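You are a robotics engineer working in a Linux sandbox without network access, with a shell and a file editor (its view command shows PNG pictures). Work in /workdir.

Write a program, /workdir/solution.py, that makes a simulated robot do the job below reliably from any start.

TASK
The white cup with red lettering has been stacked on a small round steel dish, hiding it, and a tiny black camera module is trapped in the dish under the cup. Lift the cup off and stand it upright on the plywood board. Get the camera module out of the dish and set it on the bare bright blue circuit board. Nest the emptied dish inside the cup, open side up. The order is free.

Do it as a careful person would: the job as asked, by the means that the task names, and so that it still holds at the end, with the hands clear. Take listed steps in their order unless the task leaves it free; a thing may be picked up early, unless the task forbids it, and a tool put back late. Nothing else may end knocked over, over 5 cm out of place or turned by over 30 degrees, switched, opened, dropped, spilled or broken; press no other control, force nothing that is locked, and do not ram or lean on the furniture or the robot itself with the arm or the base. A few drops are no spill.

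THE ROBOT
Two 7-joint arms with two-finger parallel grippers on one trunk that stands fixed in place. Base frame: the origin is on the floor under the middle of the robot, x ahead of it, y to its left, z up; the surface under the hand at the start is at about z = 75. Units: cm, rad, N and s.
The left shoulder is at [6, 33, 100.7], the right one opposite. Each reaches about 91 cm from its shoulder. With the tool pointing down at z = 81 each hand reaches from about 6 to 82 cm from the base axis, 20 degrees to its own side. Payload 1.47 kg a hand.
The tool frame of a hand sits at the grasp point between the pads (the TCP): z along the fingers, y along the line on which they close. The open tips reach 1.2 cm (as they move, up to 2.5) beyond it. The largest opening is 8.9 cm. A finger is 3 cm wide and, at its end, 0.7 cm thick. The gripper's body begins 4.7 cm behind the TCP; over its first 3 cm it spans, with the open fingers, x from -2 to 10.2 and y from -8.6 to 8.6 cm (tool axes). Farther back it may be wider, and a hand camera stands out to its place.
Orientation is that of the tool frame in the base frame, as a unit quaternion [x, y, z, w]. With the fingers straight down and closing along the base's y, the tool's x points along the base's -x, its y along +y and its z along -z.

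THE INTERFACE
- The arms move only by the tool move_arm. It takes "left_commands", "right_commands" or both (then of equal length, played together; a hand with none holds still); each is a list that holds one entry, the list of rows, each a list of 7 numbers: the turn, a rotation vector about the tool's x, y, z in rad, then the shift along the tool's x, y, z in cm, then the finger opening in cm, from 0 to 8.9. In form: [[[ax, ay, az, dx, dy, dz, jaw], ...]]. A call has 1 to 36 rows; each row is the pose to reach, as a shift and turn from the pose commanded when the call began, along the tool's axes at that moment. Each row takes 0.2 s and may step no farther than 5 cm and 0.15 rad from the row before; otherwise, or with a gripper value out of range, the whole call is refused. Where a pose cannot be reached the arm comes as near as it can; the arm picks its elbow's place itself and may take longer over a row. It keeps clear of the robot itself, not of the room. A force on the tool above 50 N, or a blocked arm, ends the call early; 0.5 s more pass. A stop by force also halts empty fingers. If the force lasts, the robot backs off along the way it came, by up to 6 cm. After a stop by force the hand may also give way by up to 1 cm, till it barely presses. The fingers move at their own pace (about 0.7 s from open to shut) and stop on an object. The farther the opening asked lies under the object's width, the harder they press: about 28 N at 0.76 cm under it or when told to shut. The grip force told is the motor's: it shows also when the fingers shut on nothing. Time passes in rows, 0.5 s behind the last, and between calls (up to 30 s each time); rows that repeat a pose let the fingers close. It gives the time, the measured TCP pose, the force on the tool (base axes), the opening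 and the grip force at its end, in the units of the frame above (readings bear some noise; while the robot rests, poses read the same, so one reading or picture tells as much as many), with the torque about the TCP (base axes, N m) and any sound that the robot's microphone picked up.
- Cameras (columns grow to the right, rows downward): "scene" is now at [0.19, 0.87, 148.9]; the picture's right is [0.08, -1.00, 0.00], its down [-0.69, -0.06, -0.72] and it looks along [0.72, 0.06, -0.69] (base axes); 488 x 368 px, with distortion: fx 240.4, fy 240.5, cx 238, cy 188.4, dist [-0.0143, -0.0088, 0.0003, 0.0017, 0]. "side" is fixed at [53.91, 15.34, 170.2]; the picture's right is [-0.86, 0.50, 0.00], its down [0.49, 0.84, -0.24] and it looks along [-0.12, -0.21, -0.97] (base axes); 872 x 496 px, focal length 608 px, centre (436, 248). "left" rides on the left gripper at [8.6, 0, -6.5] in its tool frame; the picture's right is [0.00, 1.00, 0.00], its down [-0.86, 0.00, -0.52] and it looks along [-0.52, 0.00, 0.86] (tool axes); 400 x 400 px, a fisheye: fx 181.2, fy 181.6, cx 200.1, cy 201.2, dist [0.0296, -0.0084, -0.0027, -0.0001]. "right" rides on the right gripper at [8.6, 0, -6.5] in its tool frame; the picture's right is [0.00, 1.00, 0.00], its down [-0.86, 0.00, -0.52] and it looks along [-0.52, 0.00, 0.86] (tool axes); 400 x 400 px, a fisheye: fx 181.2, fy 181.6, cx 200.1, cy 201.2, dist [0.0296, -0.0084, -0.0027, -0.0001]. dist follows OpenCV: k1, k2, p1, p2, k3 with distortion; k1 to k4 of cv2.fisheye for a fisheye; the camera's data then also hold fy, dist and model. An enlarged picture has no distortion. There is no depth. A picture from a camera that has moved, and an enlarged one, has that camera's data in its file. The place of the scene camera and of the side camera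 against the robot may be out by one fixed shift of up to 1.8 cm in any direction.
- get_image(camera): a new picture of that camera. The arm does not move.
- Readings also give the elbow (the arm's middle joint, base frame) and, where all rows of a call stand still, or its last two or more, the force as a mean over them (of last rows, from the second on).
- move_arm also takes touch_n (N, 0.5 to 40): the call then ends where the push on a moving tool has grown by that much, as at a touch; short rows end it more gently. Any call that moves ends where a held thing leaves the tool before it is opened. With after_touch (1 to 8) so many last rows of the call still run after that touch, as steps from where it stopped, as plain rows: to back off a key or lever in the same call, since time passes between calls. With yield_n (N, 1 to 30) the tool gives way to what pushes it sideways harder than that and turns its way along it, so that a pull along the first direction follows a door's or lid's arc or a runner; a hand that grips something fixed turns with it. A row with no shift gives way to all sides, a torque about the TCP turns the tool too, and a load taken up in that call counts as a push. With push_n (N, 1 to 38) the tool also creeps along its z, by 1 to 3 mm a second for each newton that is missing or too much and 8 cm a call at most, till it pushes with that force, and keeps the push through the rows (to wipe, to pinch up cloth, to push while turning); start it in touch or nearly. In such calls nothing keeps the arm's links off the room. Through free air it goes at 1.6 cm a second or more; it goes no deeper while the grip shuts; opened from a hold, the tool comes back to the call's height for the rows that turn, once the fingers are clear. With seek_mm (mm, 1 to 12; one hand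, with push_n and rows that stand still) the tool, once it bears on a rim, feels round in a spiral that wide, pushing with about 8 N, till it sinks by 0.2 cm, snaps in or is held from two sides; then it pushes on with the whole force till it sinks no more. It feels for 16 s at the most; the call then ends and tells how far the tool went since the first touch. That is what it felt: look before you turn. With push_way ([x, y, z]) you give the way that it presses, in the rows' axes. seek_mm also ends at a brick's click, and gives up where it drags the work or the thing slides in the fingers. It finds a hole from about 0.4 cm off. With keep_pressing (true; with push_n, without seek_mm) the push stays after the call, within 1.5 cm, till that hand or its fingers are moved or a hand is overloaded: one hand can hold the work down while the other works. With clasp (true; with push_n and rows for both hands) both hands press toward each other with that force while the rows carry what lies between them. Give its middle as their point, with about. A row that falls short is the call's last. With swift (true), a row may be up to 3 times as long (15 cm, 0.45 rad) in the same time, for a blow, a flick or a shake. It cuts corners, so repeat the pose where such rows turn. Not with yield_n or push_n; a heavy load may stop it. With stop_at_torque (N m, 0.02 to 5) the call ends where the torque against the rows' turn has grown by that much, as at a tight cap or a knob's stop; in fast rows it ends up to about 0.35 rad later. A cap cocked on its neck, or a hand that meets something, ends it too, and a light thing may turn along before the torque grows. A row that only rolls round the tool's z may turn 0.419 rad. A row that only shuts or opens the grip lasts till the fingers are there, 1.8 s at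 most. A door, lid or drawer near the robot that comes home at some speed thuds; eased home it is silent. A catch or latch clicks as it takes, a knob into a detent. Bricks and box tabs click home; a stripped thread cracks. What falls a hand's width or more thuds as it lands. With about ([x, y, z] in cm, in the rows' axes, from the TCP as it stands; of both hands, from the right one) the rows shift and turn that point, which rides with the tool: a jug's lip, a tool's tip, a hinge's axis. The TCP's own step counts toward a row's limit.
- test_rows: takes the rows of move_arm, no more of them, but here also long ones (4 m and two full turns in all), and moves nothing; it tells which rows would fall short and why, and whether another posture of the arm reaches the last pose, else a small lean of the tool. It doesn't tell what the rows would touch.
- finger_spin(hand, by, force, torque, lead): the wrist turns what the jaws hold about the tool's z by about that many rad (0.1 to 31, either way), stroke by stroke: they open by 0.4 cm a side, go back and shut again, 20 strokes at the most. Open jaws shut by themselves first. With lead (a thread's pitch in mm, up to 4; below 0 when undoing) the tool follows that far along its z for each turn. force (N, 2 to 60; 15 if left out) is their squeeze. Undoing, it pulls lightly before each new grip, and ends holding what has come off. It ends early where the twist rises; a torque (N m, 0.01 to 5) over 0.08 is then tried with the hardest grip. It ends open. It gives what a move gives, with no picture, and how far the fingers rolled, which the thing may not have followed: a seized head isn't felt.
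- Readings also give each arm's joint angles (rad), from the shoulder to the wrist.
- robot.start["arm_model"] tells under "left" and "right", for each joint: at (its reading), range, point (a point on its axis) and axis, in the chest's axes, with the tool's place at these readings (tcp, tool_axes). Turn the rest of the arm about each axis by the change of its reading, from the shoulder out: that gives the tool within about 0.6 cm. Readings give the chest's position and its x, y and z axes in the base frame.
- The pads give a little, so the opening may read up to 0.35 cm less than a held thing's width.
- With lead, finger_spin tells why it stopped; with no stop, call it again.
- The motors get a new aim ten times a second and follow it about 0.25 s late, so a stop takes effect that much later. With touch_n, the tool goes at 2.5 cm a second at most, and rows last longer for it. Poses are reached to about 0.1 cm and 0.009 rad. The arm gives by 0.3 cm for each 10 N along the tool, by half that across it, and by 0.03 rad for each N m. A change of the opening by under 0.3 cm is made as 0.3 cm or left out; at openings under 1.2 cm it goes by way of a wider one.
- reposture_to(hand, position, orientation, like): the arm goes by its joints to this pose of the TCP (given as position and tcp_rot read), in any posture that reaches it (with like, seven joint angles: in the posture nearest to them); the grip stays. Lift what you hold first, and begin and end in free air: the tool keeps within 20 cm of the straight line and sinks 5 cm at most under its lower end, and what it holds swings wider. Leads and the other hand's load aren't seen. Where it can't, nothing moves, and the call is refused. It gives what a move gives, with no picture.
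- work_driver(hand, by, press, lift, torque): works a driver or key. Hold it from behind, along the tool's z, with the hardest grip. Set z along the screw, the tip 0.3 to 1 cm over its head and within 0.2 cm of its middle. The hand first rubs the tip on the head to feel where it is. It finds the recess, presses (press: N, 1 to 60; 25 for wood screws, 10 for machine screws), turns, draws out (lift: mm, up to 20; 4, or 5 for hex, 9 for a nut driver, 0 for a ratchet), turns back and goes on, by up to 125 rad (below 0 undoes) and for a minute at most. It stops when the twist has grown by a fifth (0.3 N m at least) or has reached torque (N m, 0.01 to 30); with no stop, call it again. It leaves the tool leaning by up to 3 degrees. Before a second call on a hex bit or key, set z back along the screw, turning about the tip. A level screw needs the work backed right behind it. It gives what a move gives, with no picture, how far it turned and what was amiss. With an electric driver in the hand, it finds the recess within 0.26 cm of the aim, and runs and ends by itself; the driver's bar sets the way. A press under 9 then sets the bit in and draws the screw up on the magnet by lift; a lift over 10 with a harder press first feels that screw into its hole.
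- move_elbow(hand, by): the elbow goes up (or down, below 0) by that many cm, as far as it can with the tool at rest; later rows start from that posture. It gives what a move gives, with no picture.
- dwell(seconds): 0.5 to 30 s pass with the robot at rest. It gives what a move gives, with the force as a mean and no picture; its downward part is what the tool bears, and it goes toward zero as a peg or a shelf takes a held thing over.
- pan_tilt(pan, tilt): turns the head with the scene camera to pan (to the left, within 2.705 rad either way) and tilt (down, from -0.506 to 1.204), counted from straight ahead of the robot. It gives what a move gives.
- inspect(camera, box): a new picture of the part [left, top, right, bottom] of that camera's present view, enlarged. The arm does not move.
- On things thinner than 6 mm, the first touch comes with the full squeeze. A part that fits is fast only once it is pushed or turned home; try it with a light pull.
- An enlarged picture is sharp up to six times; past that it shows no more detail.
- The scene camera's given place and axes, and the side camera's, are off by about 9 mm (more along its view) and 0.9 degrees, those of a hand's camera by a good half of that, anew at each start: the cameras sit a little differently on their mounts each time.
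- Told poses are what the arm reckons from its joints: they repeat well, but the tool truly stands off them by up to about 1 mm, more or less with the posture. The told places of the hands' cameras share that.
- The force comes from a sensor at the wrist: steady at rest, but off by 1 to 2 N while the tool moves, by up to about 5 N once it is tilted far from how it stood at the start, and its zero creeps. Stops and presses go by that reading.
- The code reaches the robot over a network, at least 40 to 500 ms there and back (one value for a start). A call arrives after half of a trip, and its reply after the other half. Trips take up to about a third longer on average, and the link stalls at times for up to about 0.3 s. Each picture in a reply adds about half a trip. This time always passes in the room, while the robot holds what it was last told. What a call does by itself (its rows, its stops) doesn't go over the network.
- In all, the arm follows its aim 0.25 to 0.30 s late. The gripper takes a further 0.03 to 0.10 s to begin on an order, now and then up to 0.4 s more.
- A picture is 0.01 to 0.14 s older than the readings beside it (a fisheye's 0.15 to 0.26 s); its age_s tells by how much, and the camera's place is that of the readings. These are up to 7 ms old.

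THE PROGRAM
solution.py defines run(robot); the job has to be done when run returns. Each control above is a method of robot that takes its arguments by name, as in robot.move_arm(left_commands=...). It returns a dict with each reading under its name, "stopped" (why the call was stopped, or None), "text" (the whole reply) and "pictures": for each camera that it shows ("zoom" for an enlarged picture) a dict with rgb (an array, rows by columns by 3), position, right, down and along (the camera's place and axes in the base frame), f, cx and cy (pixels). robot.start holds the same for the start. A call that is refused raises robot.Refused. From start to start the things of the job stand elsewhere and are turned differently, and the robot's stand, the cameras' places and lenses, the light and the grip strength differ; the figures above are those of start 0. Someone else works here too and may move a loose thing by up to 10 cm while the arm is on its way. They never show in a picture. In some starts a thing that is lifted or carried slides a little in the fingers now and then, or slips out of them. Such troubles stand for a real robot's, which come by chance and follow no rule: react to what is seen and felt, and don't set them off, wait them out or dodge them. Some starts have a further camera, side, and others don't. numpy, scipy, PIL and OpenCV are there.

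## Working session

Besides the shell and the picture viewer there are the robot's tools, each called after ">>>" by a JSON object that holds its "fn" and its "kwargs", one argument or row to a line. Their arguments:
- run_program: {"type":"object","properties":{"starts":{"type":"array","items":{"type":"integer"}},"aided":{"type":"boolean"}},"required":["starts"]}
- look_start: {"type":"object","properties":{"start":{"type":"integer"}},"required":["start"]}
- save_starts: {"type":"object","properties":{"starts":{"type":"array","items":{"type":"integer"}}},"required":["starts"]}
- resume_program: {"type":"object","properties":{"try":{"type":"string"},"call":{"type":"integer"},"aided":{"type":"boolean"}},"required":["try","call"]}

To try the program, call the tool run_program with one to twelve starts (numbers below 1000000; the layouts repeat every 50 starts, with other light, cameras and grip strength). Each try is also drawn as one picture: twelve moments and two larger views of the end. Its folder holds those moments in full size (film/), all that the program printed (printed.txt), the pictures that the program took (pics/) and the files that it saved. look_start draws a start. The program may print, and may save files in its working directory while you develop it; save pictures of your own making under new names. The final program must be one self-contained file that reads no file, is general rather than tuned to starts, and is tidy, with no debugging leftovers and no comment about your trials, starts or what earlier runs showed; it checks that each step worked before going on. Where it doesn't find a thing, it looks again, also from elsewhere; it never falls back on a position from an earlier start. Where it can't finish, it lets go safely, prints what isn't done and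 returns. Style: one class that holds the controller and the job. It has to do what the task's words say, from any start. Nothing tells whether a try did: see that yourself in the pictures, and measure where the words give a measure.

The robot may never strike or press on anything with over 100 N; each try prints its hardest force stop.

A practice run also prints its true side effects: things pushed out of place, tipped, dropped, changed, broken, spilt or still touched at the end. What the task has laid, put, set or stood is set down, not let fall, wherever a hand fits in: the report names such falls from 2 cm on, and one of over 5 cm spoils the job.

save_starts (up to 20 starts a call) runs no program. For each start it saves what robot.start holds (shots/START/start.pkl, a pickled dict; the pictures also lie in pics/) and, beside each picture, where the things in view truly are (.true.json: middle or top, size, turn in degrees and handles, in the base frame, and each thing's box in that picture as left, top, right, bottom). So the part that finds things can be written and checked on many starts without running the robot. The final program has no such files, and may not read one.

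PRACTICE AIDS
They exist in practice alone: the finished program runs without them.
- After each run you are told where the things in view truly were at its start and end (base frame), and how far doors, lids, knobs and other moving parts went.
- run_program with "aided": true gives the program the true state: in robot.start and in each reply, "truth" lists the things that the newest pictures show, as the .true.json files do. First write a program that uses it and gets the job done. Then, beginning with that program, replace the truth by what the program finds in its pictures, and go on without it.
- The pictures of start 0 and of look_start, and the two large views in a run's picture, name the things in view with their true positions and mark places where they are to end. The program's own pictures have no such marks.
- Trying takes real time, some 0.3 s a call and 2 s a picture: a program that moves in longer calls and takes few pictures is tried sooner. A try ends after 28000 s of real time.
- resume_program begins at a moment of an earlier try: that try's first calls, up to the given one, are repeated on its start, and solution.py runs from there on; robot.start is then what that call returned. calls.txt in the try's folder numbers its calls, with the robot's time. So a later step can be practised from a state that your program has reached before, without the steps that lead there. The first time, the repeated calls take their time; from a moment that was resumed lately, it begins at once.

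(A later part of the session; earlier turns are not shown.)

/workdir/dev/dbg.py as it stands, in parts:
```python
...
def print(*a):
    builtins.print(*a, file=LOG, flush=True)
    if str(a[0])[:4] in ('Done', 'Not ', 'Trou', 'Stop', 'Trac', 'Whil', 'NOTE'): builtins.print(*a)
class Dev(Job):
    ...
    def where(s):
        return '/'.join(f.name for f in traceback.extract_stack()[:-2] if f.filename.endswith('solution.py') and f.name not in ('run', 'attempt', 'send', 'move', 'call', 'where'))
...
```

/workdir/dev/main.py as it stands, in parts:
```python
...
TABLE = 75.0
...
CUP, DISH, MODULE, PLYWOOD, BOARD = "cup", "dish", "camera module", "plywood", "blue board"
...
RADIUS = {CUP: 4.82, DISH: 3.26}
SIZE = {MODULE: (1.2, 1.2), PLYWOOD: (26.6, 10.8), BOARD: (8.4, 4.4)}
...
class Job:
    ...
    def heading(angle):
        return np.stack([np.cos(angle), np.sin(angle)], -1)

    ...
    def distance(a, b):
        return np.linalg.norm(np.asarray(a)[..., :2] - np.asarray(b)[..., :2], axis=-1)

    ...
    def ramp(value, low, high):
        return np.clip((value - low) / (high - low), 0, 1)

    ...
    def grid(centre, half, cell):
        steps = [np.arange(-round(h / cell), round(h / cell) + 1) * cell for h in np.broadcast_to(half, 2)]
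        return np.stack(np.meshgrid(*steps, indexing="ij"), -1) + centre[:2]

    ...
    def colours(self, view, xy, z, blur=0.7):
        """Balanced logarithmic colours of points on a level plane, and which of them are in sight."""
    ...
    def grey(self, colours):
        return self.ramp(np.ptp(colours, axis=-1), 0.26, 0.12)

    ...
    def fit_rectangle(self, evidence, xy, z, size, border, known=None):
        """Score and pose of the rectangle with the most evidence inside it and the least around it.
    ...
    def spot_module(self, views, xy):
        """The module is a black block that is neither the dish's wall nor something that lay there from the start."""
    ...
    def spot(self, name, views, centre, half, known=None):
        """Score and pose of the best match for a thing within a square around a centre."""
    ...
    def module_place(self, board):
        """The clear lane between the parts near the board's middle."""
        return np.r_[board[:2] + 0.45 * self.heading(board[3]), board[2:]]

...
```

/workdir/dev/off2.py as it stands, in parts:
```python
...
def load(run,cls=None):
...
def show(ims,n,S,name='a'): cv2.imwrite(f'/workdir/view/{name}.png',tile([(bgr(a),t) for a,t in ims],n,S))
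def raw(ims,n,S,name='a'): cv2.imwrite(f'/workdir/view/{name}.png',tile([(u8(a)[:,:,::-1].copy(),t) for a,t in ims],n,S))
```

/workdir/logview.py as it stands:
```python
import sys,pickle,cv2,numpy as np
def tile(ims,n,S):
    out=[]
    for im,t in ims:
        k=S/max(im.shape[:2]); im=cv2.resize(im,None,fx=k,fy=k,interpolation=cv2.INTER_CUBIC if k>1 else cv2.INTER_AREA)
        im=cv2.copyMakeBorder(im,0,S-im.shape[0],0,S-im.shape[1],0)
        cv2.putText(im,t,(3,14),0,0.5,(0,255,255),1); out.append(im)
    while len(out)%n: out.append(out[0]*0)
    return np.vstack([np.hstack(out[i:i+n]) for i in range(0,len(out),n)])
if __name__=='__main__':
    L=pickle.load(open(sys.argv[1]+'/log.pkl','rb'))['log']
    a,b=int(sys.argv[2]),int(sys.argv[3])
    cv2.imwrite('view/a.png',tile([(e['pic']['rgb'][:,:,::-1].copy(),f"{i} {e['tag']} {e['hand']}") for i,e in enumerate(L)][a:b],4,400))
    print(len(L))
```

>>> {"fn": "run_program", "kwargs": {
  "starts": [801,813,826,837,845,809],
  "aided": true
}}

```text
start 801: the program ran to its end; ended at 327 s after 202 calls; force stops 0; side effects: camera module tipped; picture: runs/019_start801/film.png
truly, at the start (base frame, cm): white tool cup middle [46.8, -12.0, 81.7], turned 90.0 degrees; plywood work board middle [40.2, 13.4, 75.4], turned -107.0 degrees; blue main board middle [56.1, -3.8, 75.1], turned 115.0 degrees; steel tweezers middle [34.7, -39.0, 75.4], turned 90.0 degrees; tweezers leg middle [35.3, -40.0, 75.4], turned to -0.0 degrees (shut 0.0, open 5.0)
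truly, at the end (base frame, cm): white tool cup middle [40.4, 13.3, 81.2], turned 117.0 degrees; plywood work board middle [40.2, 13.4, 75.4], turned -107.0 degrees; camera module middle [54.0, -2.5, 75.5], turned -47.0 degrees; blue main board middle [56.2, -3.7, 75.1], turned 115.0 degrees; steel parts dish middle [46.8, -12.0, 75.7], turned 90.0 degrees; solder reel middle [64.0, 7.5, 76.3], turned 90.0 degrees; black board brush middle [55.5, 11.5, 75.8], turned 87.0 degrees; iron stand middle [78.3, -10.3, 79.2], turned 90.0 degrees; pale phone mid-frame middle [59.0, -28.0, 75.3], turned 95.0 degrees; phone battery middle [77.6, 10.6, 75.4], turned 88.0 degrees; opened white phone middle [77.8, 13.4, 75.3], turned 86.0 degrees; red screwdriver middle [57.5, 27.5, 75.6], turned 160.0 degrees; small green sensor board middle [77.2, 16.2, 75.7], turned 100.0 degrees; dark phone mid-frame middle [69.0, 24.5, 75.3], turned 82.0 degrees; tip sponge middle [83.9, -10.3, 76.0]; black antenna board middle [85.9, -1.9, 75.1], turned 93.0 degrees
truly, parts that move: tweezers leg turns from 0 (shut) to 5 (open) degrees: -0 at the start, -0 to -0 on the way, -0 at the end
Trouble the camera module is not in the fingers
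NOTE [54.0, -2.6, 75.6] 172
Trouble the fingers missed the camera module
NOTE [54.0, -2.6, 75.5] 179
Trouble the fingers missed the camera module
NOTE [54.0, -2.6, 75.5] 179
Trouble the fingers missed the camera module
NOTE [54.0, -2.6, 75.5] 179
Trouble the fingers missed the camera module
NOTE [54.0, -2.5, 75.5] 179
Trouble the fingers missed the camera module
NOTE [54.0, -2.5, 75.5] 179
Trouble the fingers missed the camera module
NOTE [54.0, -2.5, 75.5] 179
Trouble the fingers missed the camera module
NOTE [54.0, -2.5, 75.5] 179
Trouble the fingers missed the camera module

start 813: the program ran to its end; ended at 287 s after 200 calls; force stops 0; side effects: none; picture: runs/019_start813/film.png
truly, at the start (base frame, cm): white tool cup middle [46.8, -12.0, 81.7], turned 90.0 degrees; plywood work board middle [36.1, 13.9, 75.4], turned 75.0 degrees; blue main board middle [56.2, -2.3, 75.1], turned -175.0 degrees; black board brush middle [55.5, 11.5, 75.8], turned 87.0 degrees; tweezers leg middle [35.3, -40.0, 75.4], turned to -0.0 degrees (shut 0.0, open 5.0); steel tweezers middle [34.7, -39.0, 75.4], turned 90.0 degrees; pale phone mid-frame middle [59.0, -28.0, 75.3], turned 95.0 degrees
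truly, at the end (base frame, cm): white tool cup middle [36.4, 13.8, 81.2], turned 119.0 degrees; plywood work board middle [36.1, 13.9, 75.4], turned 75.0 degrees; camera module middle [60.3, -19.8, 75.4], turned -88.0 degrees; blue main board middle [56.2, -2.3, 75.1], turned -175.0 degrees; steel parts dish middle [46.8, -12.0, 75.7], turned 90.0 degrees; pale phone mid-frame middle [59.0, -28.0, 75.3], turned 95.0 degrees; iron stand middle [78.3, -10.3, 79.2], turned 90.0 degrees; tip sponge middle [83.9, -10.3, 76.0]; small white cable box middle [71.5, -44.5, 76.5], turned 162.0 degrees; solder reel middle [64.0, 7.5, 76.3], turned 90.0 degrees; black antenna board middle [85.9, -1.9, 75.1], turned 93.0 degrees; tweezers leg middle [35.3, -40.0, 75.4], turned to -0.0 degrees (shut 0.0, open 5.0); steel tweezers middle [34.7, -39.0, 75.4], turned 90.0 degrees; black board brush middle [55.5, 11.5, 75.8], turned 87.0 degrees; red main switch middle [83.3, -48.7, 81.8], turned to 12.0 degrees (shut -12.0, open 12.0); white adaptor box middle [56.5, -55.0, 78.0], turned 86.0 degrees
truly, parts that move: tweezers leg turns from 0 (shut) to 5 (open) degrees: -0 at the start, -0 to -0 on the way, -0 at the end; red main switch turns from -12 (shut) to 12 (open) degrees: 12 at the start, 12 to 12 on the way, 12 at the end; right socket switch turns from -12 (shut) to 12 (open) degrees: -12 at the start, -12 to -12 on the way, -12 at the end
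Trouble the fingers missed the camera module
Trouble the fingers missed the camera module
Trouble the fingers missed the camera module
Trouble the fingers missed the camera module
Trouble the fingers missed the camera module
Trouble the fingers missed the camera module
Trouble the fingers missed the camera module
Trouble the fingers missed the camera module

start 826: the program ran to its end; ended at 306 s after 201 calls; force stops 0; side effects: camera module tipped; picture: runs/019_start826/film.png
truly, at the start (base frame, cm): white tool cup middle [46.8, -12.0, 81.7], turned 90.0 degrees; plywood work board middle [35.7, 17.5, 75.4], turned -44.0 degrees; blue main board middle [55.6, -4.1, 75.1], turned -85.0 degrees
truly, at the end (base frame, cm): white tool cup middle [35.8, 17.6, 81.2], turned 121.0 degrees; plywood work board middle [35.7, 17.5, 75.4], turned -44.0 degrees; camera module middle [48.8, -15.4, 75.6], turned -43.0 degrees; blue main board middle [55.6, -4.1, 75.1], turned -85.0 degrees; steel parts dish middle [47.4, -12.0, 75.7], turned 79.0 degrees; pale phone mid-frame middle [59.0, -28.0, 75.3], turned 95.0 degrees; solder reel middle [64.0, 7.5, 76.3], turned 90.0 degrees; iron stand middle [78.3, -10.3, 79.2], turned 90.0 degrees; tweezers leg middle [35.3, -40.0, 75.4], turned to -0.0 degrees (shut 0.0, open 5.0); steel tweezers middle [34.7, -39.0, 75.4], turned 90.0 degrees; black board brush middle [55.5, 11.5, 75.8], turned 87.0 degrees; brass wool middle [78.9, -10.3, 76.4], turned 90.0 degrees; tip sponge middle [83.9, -10.3, 76.0]; small white cable box middle [71.5, -44.5, 76.5], turned 162.0 degrees; phone battery middle [77.6, 10.6, 75.4], turned 88.0 degrees; white adaptor box middle [56.5, -55.0, 78.0], turned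 86.0 degrees
truly, parts that move: tweezers leg turns from 0 (shut) to 5 (open) degrees: -0 at the start, -0 to -0 on the way, -0 at the end; phone louder key slides from 0 (shut) to 1 (open) mm: -0 at the start, -0 to -0 on the way, -0 at the end; red main switch turns from -12 (shut) to 12 (open) degrees: 12 at the start, 12 to 12 on the way, 12 at the end
NOTE [48.8, -15.4, 75.6] 90
Trouble the fingers missed the camera module
NOTE [48.8, -15.4, 75.6] 90
Trouble the fingers missed the camera module
NOTE [48.8, -15.4, 75.6] 90
Trouble the fingers missed the camera module
NOTE [48.8, -15.4, 75.6] 90
Trouble the fingers missed the camera module
NOTE [48.8, -15.4, 75.6] 90
Trouble the fingers missed the camera module
NOTE [48.8, -15.4, 75.6] 90
Trouble the fingers missed the camera module
NOTE [48.8, -15.4, 75.6] 90
Trouble the fingers missed the camera module
NOTE [48.8, -15.4, 75.6] 90
Trouble the fingers missed the camera module

start 837: the program ran to its end; ended at 315 s after 211 calls; force stops 0; side effects: camera module tipped; camera module was dropped, not set down; picture: runs/019_start837/film.png
truly, at the start (base frame, cm): white tool cup middle [41.8, -17.0, 81.7], turned 90.0 degrees; plywood work board middle [27.7, 25.2, 75.4], turned 78.0 degrees; blue main board middle [58.9, -4.4, 75.1], turned 93.0 degrees; pale phone mid-frame middle [54.0, -33.0, 75.3], turned 95.0 degrees; tweezers leg middle [30.3, -45.0, 75.4], turned to -0.0 degrees (shut 0.0, open 5.0); steel tweezers middle [29.7, -44.0, 75.4], turned 90.0 degrees; black board brush middle [50.5, 6.5, 75.8], turned 87.0 degrees; solder reel middle [59.0, 2.5, 76.3], turned 90.0 degrees; red screwdriver middle [52.5, 22.5, 75.6], turned 160.0 degrees
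truly, at the end (base frame, cm): white tool cup middle [27.7, 25.1, 81.2], turned 139.0 degrees; plywood work board middle [27.7, 25.2, 75.4], turned 78.0 degrees; camera module middle [53.0, -14.8, 75.4], turned 158.0 degrees; blue main board middle [58.9, -4.4, 75.1], turned 93.0 degrees; steel parts dish middle [41.8, -17.0, 75.7], turned 90.0 degrees; solder reel middle [59.0, 2.5, 76.3], turned 90.0 degrees; iron stand middle [73.3, -15.3, 79.2], turned 90.0 degrees; pale phone mid-frame middle [54.1, -33.0, 75.3], turned 95.0 degrees; brass wool middle [73.9, -15.3, 76.4], turned 90.0 degrees; black board brush middle [50.5, 6.5, 75.8], turned 87.0 degrees; tip sponge middle [78.9, -15.3, 76.0]; phone battery middle [72.6, 5.6, 75.4], turned 88.0 degrees; black antenna board middle [80.9, -6.9, 75.1], turned 93.0 degrees; opened white phone middle [72.8, 8.4, 75.3], turned 86.0 degrees; small green sensor board middle [72.2, 11.2, 75.7], turned 100.0 degrees; dark phone mid-frame middle [64.0, 19.5, 75.3], turned 82.0 degrees
truly, parts that move: tweezers leg turns from 0 (shut) to 5 (open) degrees: -0 at the start, -0 to -0 on the way, -0 at the end; phone louder key slides from 0 (shut) to 1 (open) mm: -0 at the start, -0 to -0 on the way, -0 at the end; phone quieter key slides from 0 (shut) to 1 (open) mm: -0 at the start, -0 to -0 on the way, -0 at the end; red main switch turns from -12 (shut) to 12 (open) degrees: 12 at the start, 12 to 12 on the way, 12 at the end; right socket switch turns from -12 (shut) to 12 (open) degrees: -12 at the start, -12 to -12 on the way, -12 at the end
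NOTE [53.8, -5.3, 75.4] 180
NOTE [55.6, -30.4, 75.6] 90
NOTE [33.6, -7.2, 75.4] 180
NOTE [58.2, -7.1, 75.4] 180
Trouble the camera module is not in the fingers
NOTE [53.0, -14.8, 75.4] 180
Trouble the fingers missed the camera module
NOTE [53.0, -14.8, 75.4] 180
Trouble the fingers missed the camera module
NOTE [53.0, -14.8, 75.4] 180
Trouble the fingers missed the camera module

start 845: the program ran to its end; ended at 273 s after 199 calls; force stops 0; side effects: camera module was dropped, not set down; picture: runs/019_start845/film.png
truly, at the start (base frame, cm): white tool cup middle [51.8, -17.0, 81.7], turned 90.0 degrees; plywood work board middle [44.6, 12.2, 75.4], turned -107.0 degrees; blue main board middle [68.1, -15.2, 75.1], turned 116.0 degrees
truly, at the end (base frame, cm): white tool cup middle [44.8, 12.5, 81.2], turned 120.0 degrees; plywood work board middle [44.6, 12.2, 75.4], turned -107.0 degrees; camera module middle [57.4, -4.5, 75.4], turned 30.0 degrees; blue main board middle [68.1, -15.2, 75.1], turned 116.0 degrees; steel parts dish middle [51.8, -17.0, 75.7], turned 90.0 degrees; solder reel middle [69.0, 2.5, 76.3], turned 90.0 degrees; black board brush middle [60.5, 6.5, 75.8], turned 87.0 degrees; iron stand middle [83.3, -15.3, 79.2], turned 90.0 degrees; red screwdriver middle [62.5, 22.5, 75.6], turned 160.0 degrees; phone battery middle [82.6, 5.6, 75.4], turned 88.0 degrees; dark phone mid-frame middle [74.0, 19.5, 75.3], turned 82.0 degrees; small green sensor board middle [82.2, 11.2, 75.7], turned 100.0 degrees; opened white phone middle [82.8, 8.4, 75.3], turned 86.0 degrees; pale phone mid-frame middle [64.0, -33.0, 75.3], turned 95.0 degrees; tip sponge middle [88.9, -15.3, 76.0]; black antenna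 board middle [90.9, -6.9, 75.1], turned 93.0 degrees
truly, parts that move: tweezers leg turns from 0 (shut) to 5 (open) degrees: -0 at the start, -0 to -0 on the way, -0 at the end
Trouble the camera module is not in the fingers
Trouble the fingers missed the camera module
Trouble the fingers missed the camera module
Trouble the fingers missed the camera module
Trouble the fingers missed the camera module
Trouble the fingers missed the camera module
Trouble the fingers missed the camera module
Trouble the fingers missed the camera module
Trouble the fingers missed the camera module

start 809: the program ran to its end; ended at 277 s after 206 calls; force stops 0; side effects: camera module tipped; picture: runs/019_start809/film.png
truly, at the start (base frame, cm): white tool cup middle [46.8, -12.0, 81.7], turned 90.0 degrees; plywood work board middle [37.2, 20.7, 75.4], turned -99.0 degrees; blue main board middle [49.8, 3.7, 75.1], turned -5.0 degrees; black board brush middle [55.5, 11.5, 75.8], turned 87.0 degrees
truly, at the end (base frame, cm): white tool cup middle [37.3, 20.4, 81.2], turned 122.0 degrees; plywood work board middle [37.2, 20.7, 75.4], turned -99.0 degrees; camera module middle [63.4, -28.2, 75.4], turned 40.0 degrees; blue main board middle [49.8, 3.7, 75.1], turned -5.0 degrees; steel parts dish middle [46.8, -12.0, 75.7], turned 90.0 degrees; pale phone mid-frame middle [59.0, -28.0, 75.3], turned 95.0 degrees; small white cable box middle [71.5, -44.5, 76.5], turned 162.0 degrees; iron stand middle [78.3, -10.3, 79.2], turned 90.0 degrees; red main switch middle [83.3, -48.7, 81.8], turned to 12.0 degrees (shut -12.0, open 12.0); white adaptor box middle [56.5, -55.0, 78.0], turned 86.0 degrees; tip sponge middle [83.9, -10.3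, 76.0]; tweezers leg middle [35.3, -40.0, 75.4], turned to -0.0 degrees (shut 0.0, open 5.0); steel tweezers middle [34.7, -39.0, 75.4], turned 90.0 degrees; right socket switch middle [92.8, -49.2, 81.8], turned to -12.0 degrees (shut -12.0, open 12.0); blue smartphone middle [96.9, -22.3, 75.4], turned 83.0 degrees; black antenna board middle [85.9, -1.9, 75.1], turned 93.0 degrees
truly, parts that move: tweezers leg turns from 0 (shut) to 5 (open) degrees: -0 at the start, -0 to -0 on the way, -0 at the end; red main switch turns from -12 (shut) to 12 (open) degrees: 12 at the start, 12 to 12 on the way, 12 at the end; right socket switch turns from -12 (shut) to 12 (open) degrees: -12 at the start, -12 to -12 on the way, -12 at the end; left socket switch turns from -12 (shut) to 12 (open) degrees: -12 at the start, -12 to -12 on the way, -12 at the end
NOTE [41.2, -7.1, 75.4] 180
NOTE [64.5, -26.2, 75.8] 38
Trouble the fingers missed the camera module
NOTE [63.4, -28.2, 75.4] 180
Trouble the fingers missed the camera module
NOTE [63.4, -28.2, 75.4] 180
Trouble the fingers missed the camera module
NOTE [63.4, -28.2, 75.4] 180
Trouble the fingers missed the camera module
NOTE [63.4, -28.2, 75.4] 180
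Trouble the fingers missed the camera module
NOTE [63.4, -28.2, 75.4] 180
Trouble the fingers missed the camera module
NOTE [63.4, -28.2, 75.4] 180
Trouble the fingers missed the camera module
```

```bash
cd /workdir; for s in 813 845 826 837; do echo == $s; grep -m1 -B7 "missed" runs/019_start$s/log.txt | cut -c1-130; done; cat > t9.py <<'E'
import sys; sys.path.insert(0,'dev')
from off2 import *
ims=[]
for r in sorted(glob.glob('/workdir/runs/019_*')):
    s,V=load(r); last=None
    for v in V:
        if v['tag']=='M':
            t=v['truth']['camera module']
            if last is None or s.distance(last,t['centre'])>0.5:
                h=v['rgb'].shape[0]; ims.append((v['rgb'][h//5:-h//5,h//5:-h//5],f"{r[-3:]} {t['tilt']}"))
            last=t['centre']
raw(ims,7,200)
E
python3 t9.py
```

```text
== 813
78 t=130.6 job/travel/settle r [60.26, -20.45, 79.7] q=0.4,-0.1,0.1 F=[-0.1, 0.0, -0.1] op=2.21 
79 t=132.2 job/lower r [60.29, -20.31, 78.3] q=0.4,-0.1,0.1 F=[0.3, 0.0, 0.2] op=2.21 
80 t=133.9 job/lower r [60.32, -20.39, 78.09] q=0.3,-0.1,0.1 F=[0.2, 0.0, 0.3] op=2.21 TOUCH
81 t=135.1 job/lower r [60.32, -20.39, 78.09] q=0.3,-0.1,0.1 F=[-0.3, -0.2, 0.7] op=2.21 TOUCH
82 t=136.4 job r [60.36, -20.41, 78.17] q=0.3,-0.1,0.1 F=[0.2, 0.0, 0.1] op=2.21 
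83 t=137.6 job/grip/set_jaw r [60.35, -20.4, 78.18] q=0.3,-0.1,0.1 F=[0.0, -0.2, 0.2] op=0.0 
84 t=138.9 job/grip/set_jaw r [60.33, -20.39, 78.15] q=0.3,-0.1,0.1 F=[0.1, 0.1, -0.1] op=2.21 
Trouble the fingers missed the camera module
== 845
78 t=126.1 job/travel/settle r [57.29, -4.43, 79.66] q=0.5,0.1,0.0 F=[-0.1, -0.4, 0.0] op=0.0 
79 t=127.8 job/lower r [57.32, -4.53, 78.37] q=0.5,0.1,0.0 F=[-0.3, -0.3, -0.2] op=0.0 
80 t=129.2 job/lower r [57.34, -4.52, 78.19] q=0.5,0.1,0.0 F=[-0.3, -0.1, 0.5] op=0.0 TOUCH
81 t=130.3 job/lower r [57.36, -4.51, 78.19] q=0.5,0.1,0.0 F=[-0.4, -0.7, 0.4] op=0.0 TOUCH
82 t=131.6 job r [57.34, -4.51, 78.29] q=0.5,0.1,0.0 F=[-0.3, -0.1, 0.0] op=0.0 
83 t=132.7 job/grip/set_jaw r [57.34, -4.51, 78.29] q=0.5,0.1,0.0 F=[-0.4, -0.2, -0.1] op=0.0 
84 t=133.8 job/grip/set_jaw r [57.34, -4.51, 78.29] q=0.5,0.1,0.0 F=[-0.4, -0.2, 0.0] op=0.0 
Trouble the fingers missed the camera module
== 826
80 t=146.4 job/travel r [48.78, -15.39, 94.93] q=0.3,0.1,-0.4 F=[0.0, 0.1, -0.1] op=2.2 
81 t=148.4 job/travel/settle r [48.77, -15.4, 79.69] q=0.3,0.1,-0.4 F=[0.0, 0.1, 0.0] op=2.2 
82 t=149.9 job/lower r [48.88, -15.37, 78.95] q=0.3,0.1,-0.4 F=[0.1, 0.0, 0.3] op=2.2 TOUCH
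83 t=151.3 job/lower r [48.87, -15.38, 78.94] q=0.3,0.1,-0.4 F=[-0.2, 0.0, 0.8] op=2.2 TOUCH
84 t=152.8 job r [48.88, -15.39, 79.03] q=0.3,0.1,-0.4 F=[-0.1, 0.0, -0.2] op=2.2 
85 t=154.2 job/grip/set_jaw r [48.88, -15.39, 79.03] q=0.3,0.1,-0.4 F=[0.0, 0.0, -0.1] op=0.0 
86 t=155.7 job/grip/set_jaw r [48.88, -15.39, 79.03] q=0.3,0.1,-0.4 F=[0.0, 0.0, 0.0] op=2.2 
Trouble the fingers missed the camera module
== 837
172 t=272.6 job/travel r [52.92, -14.78, 95.07] q=0.2,0.2,-0.8 F=[0.1, -0.4, -0.1] op=0.0 
173 t=274.4 job/travel/settle r [53.06, -14.77, 79.65] q=0.2,0.2,-0.7 F=[-0.4, -0.1, -0.3] op=0.0 
174 t=276.0 job/lower r [53.02, -14.77, 78.3] q=0.2,0.2,-0.7 F=[-0.1, -0.2, -0.3] op=0.0 
175 t=277.3 job/lower r [53.05, -14.76, 78.19] q=0.2,0.2,-0.7 F=[0.0, -0.1, 0.0] op=0.0 TOUCH
176 t=278.5 job r [53.04, -14.76, 78.29] q=0.2,0.2,-0.7 F=[-0.1, -0.4, -0.6] op=0.0 
177 t=279.5 job/grip/set_jaw r [53.03, -14.76, 78.28] q=0.2,0.2,-0.7 F=[-0.1, -0.3, -0.4] op=0.0 
178 t=280.6 job/grip/set_jaw r [53.04, -14.76, 78.29] q=0.2,0.2,-0.7 F=[-0.1, -0.3, -0.4] op=0.0 
Trouble the fingers missed the camera module
```

View /workdir/view/a.png

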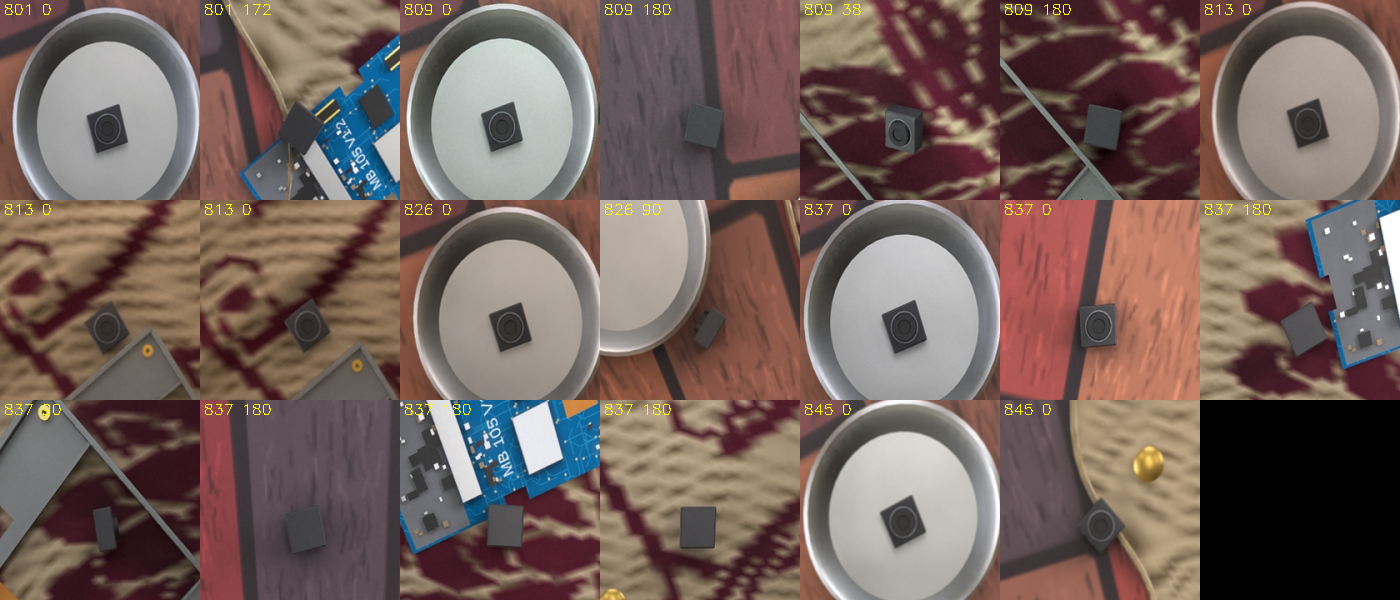

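```bash
cd /workdir; cat >> dev/off2.py <<'E'
def samples(pattern='019_*',tags='SM',cls=None):
    for r in sorted(glob.glob('/workdir/runs/'+pattern)):
        s,V=load(r,cls); L=pickle.load(open(r+'/log.pkl','rb'))['log']; seen=[]
        for v,e in zip(V,L):
            if v['tag'] in tuple(tags):
                t=v['truth']['camera module']; c=np.array(t['centre'])
                n=sum(1 for x,g in seen if s.distance(x,c)<0.4 and g==v['tag'])
                if n<(4 if v['tag']=='S' else 1):
                    seen.append((c,v['tag'])); s.things=v['things']; yield r[-3:],s,v,e['place'],t
E
cat > t9.py <<'E'
import sys; sys.path.insert(0,'dev')
from off2 import *
ims=[]
for r,s,v,place,t in samples(tags='M'):
    c=np.array(t['centre'])
    if s.distance(c,s.things[DISH])<2: continue
    xy=s.grid(c,2.2,0.03); col,_=s.colours(v,xy,t['foot_top_z'][1]-0.1,2)
    m=col[s.distance(xy,c)<0.3].mean(0); print(r,t['tilt'],'L %.2f R-G %.2f B-G %.2f'%(m[1],m[0]-m[1],m[2]-m[1]))
    ims+=[(np.exp(col)*150,r),((col[...,0]-col[...,1]+0.1)*700,'R-G')]
show(ims,8,170)
E
python3 t9.py
```

```text
801 172 L -0.88 R-G -0.00 B-G 0.02
809 180 L -0.45 R-G -0.02 B-G 0.02
809 38 L -0.64 R-G -0.02 B-G 0.02
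809 180 L -0.28 R-G -0.02 B-G 0.02
813 0 L -0.96 R-G 0.01 B-G -0.01
813 0 L -0.96 R-G 0.01 B-G -0.01
826 90 L -0.85 R-G 0.02 B-G -0.00
837 0 L -1.00 R-G -0.01 B-G -0.00
837 180 L -0.53 R-G -0.00 B-G 0.00
837 90 L -0.48 R-G 0.01 B-G 0.02
837 180 L -0.53 R-G -0.01 B-G 0.02
837 180 L -0.35 R-G 0.00 B-G -0.00
837 180 L -0.58 R-G -0.00 B-G 0.01
845 0 L -0.91 R-G -0.00 B-G -0.01
```

View /workdir/view/a.png

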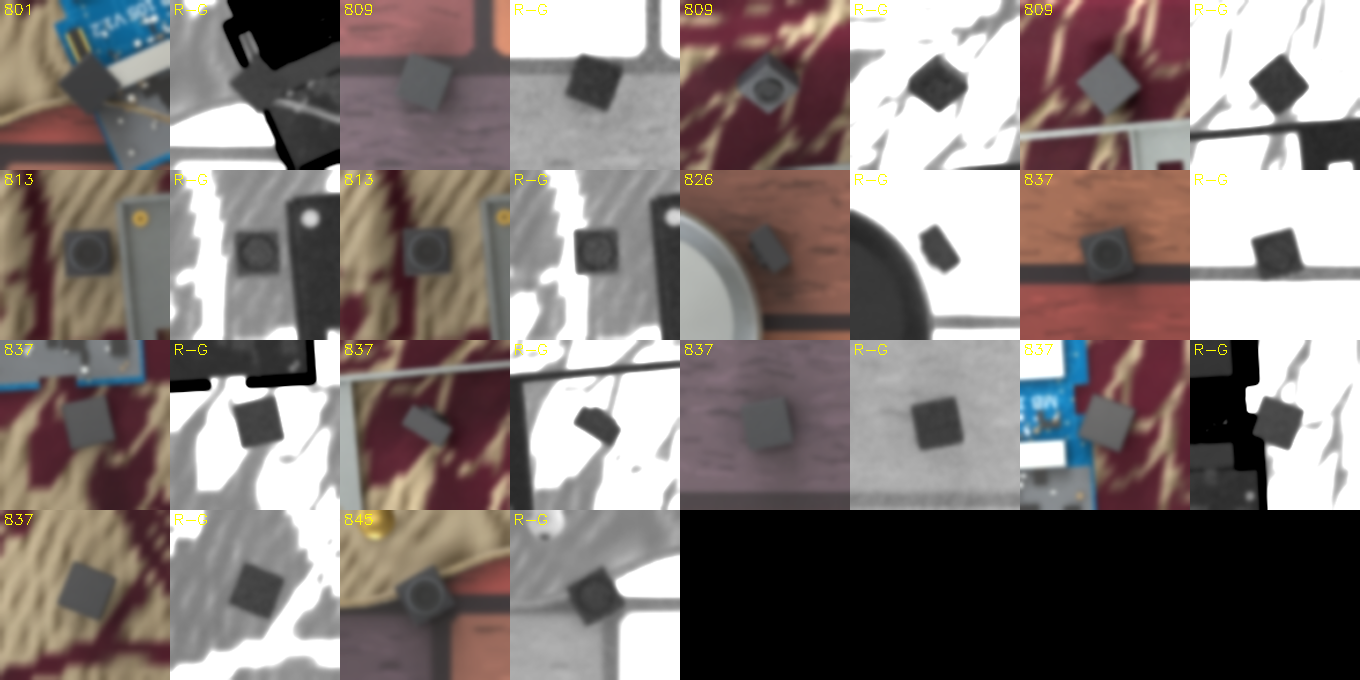

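```bash
cd /workdir; cat > dev/ed.py <<'E'
class Ed:
    def __init__(s,p='/workdir/dev/main.py'): s.p=p; s.s=open(p).read()
    def rep(s,a,b):
        assert s.s.count(a)==1,(s.s.count(a),a); s.s=s.s.replace(a,b)
    def between(s,a,b,new):
        i=s.s.index(a); j=s.s.index(b,i); s.s=s.s[:i]+new+s.s[j:]
    def save(s): open(s.p,'w').write(s.s)
E
python3 - <<'E'
import sys; sys.path.insert(0,'dev')
from ed import Ed
e=Ed()
e.rep('''    def blue(self''','''    def colourless(self, colours):
        colours = cv2.GaussianBlur(colours, (0, 0), 1.5)
        return self.ramp(np.ptp(colours, axis=-1), 0.12, 0.05) * self.ramp(colours.max(-1), 0.3, 0.05)

    def blue(self''')
e.between('''    def spot_module(''','''    def spot(self''','''    def spot_module(self, views, xy):
        """The module is a black block in the dish; elsewhere it is a colourless block that was not there at the start."""
        def blocks(evidence, width):
            size = round(width / (xy[1, 0, 0] - xy[0, 0, 0])) | 1
            return cv2.morphologyEx(evidence, cv2.MORPH_OPEN, cv2.getStructuringElement(cv2.MORPH_ELLIPSE, (size, size)))

        z, from_dish = TABLE + FLOOR + 0.5, self.distance(xy, self.things[DISH])
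        before = self.evidence(self.surveyed, xy, TABLE + 0.3, lambda colours: self.grey(1.3 * colours) * (colours.max(-1) < 0.4))
        new = self.evidence(views, xy, z, self.colourless) * self.ramp(blocks(before, 0.4), 0.8, 0.5)
        evidence = np.where(from_dish < 2.4, self.evidence(views, xy, z, self.black), new * (from_dish > RADIUS[DISH] + 0.1))
        fits = [(*self.fit_rectangle(blocks(np.float32(evidence), 0.45), xy, z, size, 0.3), size)
                for size in (SIZE[MODULE], MODULE_SIDE)]
        score, pose, size = max(fits, key=lambda fit: fit[0])
        self.module_face = "side" if size == MODULE_SIDE else "lens" if self.rings(views[0], pose) > 0.02 else "back"
        return score, pose

    def rings(self, view, pose):
        """How strongly the brightness at a place changes from ring to ring, as it does on the lens."""
        rings = self.heading(np.arange(24) * np.pi / 12)[:, None] * np.linspace(0.1, 0.5, 17)[:, None]
        profiles = [np.median(self.colours(view, middle + rings, pose[2])[0].mean(-1), 0)
                    for middle in self.grid(pose, 0.16, 0.04).reshape(-1, 2)]
        return max(np.std(profile - ndimage.gaussian_filter1d(profile, 3)) for profile in profiles)

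''')
e.rep('''FLOOR = 0.4
''','''MODULE_SIDE = (0.7, 1.2)
FLOOR = 0.4
''')
e.rep('''        self.dish_upturned = False
''','''        self.dish_upturned, self.module_face = False, "lens"
''')
e.save()
E
cat > t12.py <<'E'
import sys; sys.path.insert(0,'dev')
from off2 import *
pat=sys.argv[1] if len(sys.argv)>1 else '019_*'
line=''
for r,s,v,place,t in samples(pat):
    c=np.array(t['centre']); S=v['tag']=='S'
    sc,p=s.spot(MODULE,[v],place,5 if S else 1.5); d=s.distance(p,c)
    line+=' %.2f%s'%(sc,'' if d<0.6 else '!')
    if not S:
        print(r,t['tilt'],line,'| d=%.2f'%d,'ang %d'%((np.degrees(p[3])-t['yaw']+45)%90-45),s.module_face,'%.3f'%s.rings(v,p)); line=''
E
python3 t12.py
cat > t13.py <<'E'
import sys; sys.path.insert(0,'dev')
from off2 import *
for r in sorted(glob.glob('/workdir/runs/'+(sys.argv[1] if len(sys.argv)>1 else '01[56]_*'))):
    s,V=load(r); out=[]
    for i,v in enumerate(V):
        s.things=v['things']
        if v['tag']=='check_module/zoom': c=s.module_place(v['things'][BOARD]); k='B'
        elif v['tag']=='set_module/locate/measure/zoom' and V[i-1]['tag']=='set_module/locate/sight/zoom': c=v['things'][MODULE]; k='D'
        else: continue
        sc,p=s.spot(MODULE,[v],c,1.5); out.append('%s%d %.2f d%.1f %s %.3f'%(k,i,sc,s.distance(p,c),s.module_face,s.rings(v,p)))
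    print(r[-3:],' | '.join(out[:4]))
E
python3 t13.py
```

```text
154 D23 0.91 d0.1 lens 0.082 | B28 0.76 d0.3 lens 0.123 | B46 0.78 d0.3 lens 0.127
102 D23 0.92 d0.0 lens 0.079 | B28 0.69 d0.1 side 0.097 | B97 0.70 d0.1 side 0.083
374 D25 0.92 d0.1 lens 0.093 | B32 0.72 d0.1 lens 0.086 | B53 0.73 d0.1 lens 0.087
704 D25 0.92 d0.1 lens 0.078 | B30 0.72 d0.1 lens 0.076 | B63 0.76 d0.1 lens 0.082
708 D23 0.91 d0.0 lens 0.100 | B28 0.79 d0.2 lens 0.089 | B46 0.78 d0.1 lens 0.088
710 D75 0.88 d0.1 lens 0.089
720 
730 D23 0.88 d0.1 lens 0.093 | B30 0.53 d1.8 side 0.014 | B53 0.53 d1.8 side 0.015
733 D25 0.88 d0.1 lens 0.088 | B30 0.75 d0.2 lens 0.091 | B48 0.75 d0.2 lens 0.088
734 
739 D28 0.89 d0.1 lens 0.101 | B35 0.45 d1.8 side 0.025 | B60 0.44 d1.8 side 0.020
741 D75 0.87 d0.1 lens 0.072 | B80 0.63 d0.2 lens 0.108 | B163 0.63 d0.2 lens 0.105
747 Traceback (most recent call last):
  File "/workdir/t12.py", line 7, in <module>
    sc,p=s.spot(MODULE,[v],place,5 if S else 1.5); d=s.distance(p,c)
         ~~~~~~^^^^^^^^^^^^^^^^^^^^^^^^^^^^^^^^^^
  File "/workdir/dev/main.py", line 522, in spot
    return self.spot_board(views, xy, known) if name == BOARD else self.spot_module(views, xy)
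                                                                   ~~~~~~~~~~~~~~~~^^^^^^^^^^^
  File "/workdir/dev/main.py", line 496, in spot_module
    before = self.evidence(self.surveyed, xy, TABLE + 0.3, lambda colours: self.grey(1.3 * colours) * (colours.max(-1) < 0.4))
  File "/workdir/dev/main.py", line 413, in evidence
    return (total / count).astype(np.float32)
           ^^^^^^^^^^^^^^^^^^^^^^
AttributeError: 'float' object has no attribute 'astype'
```

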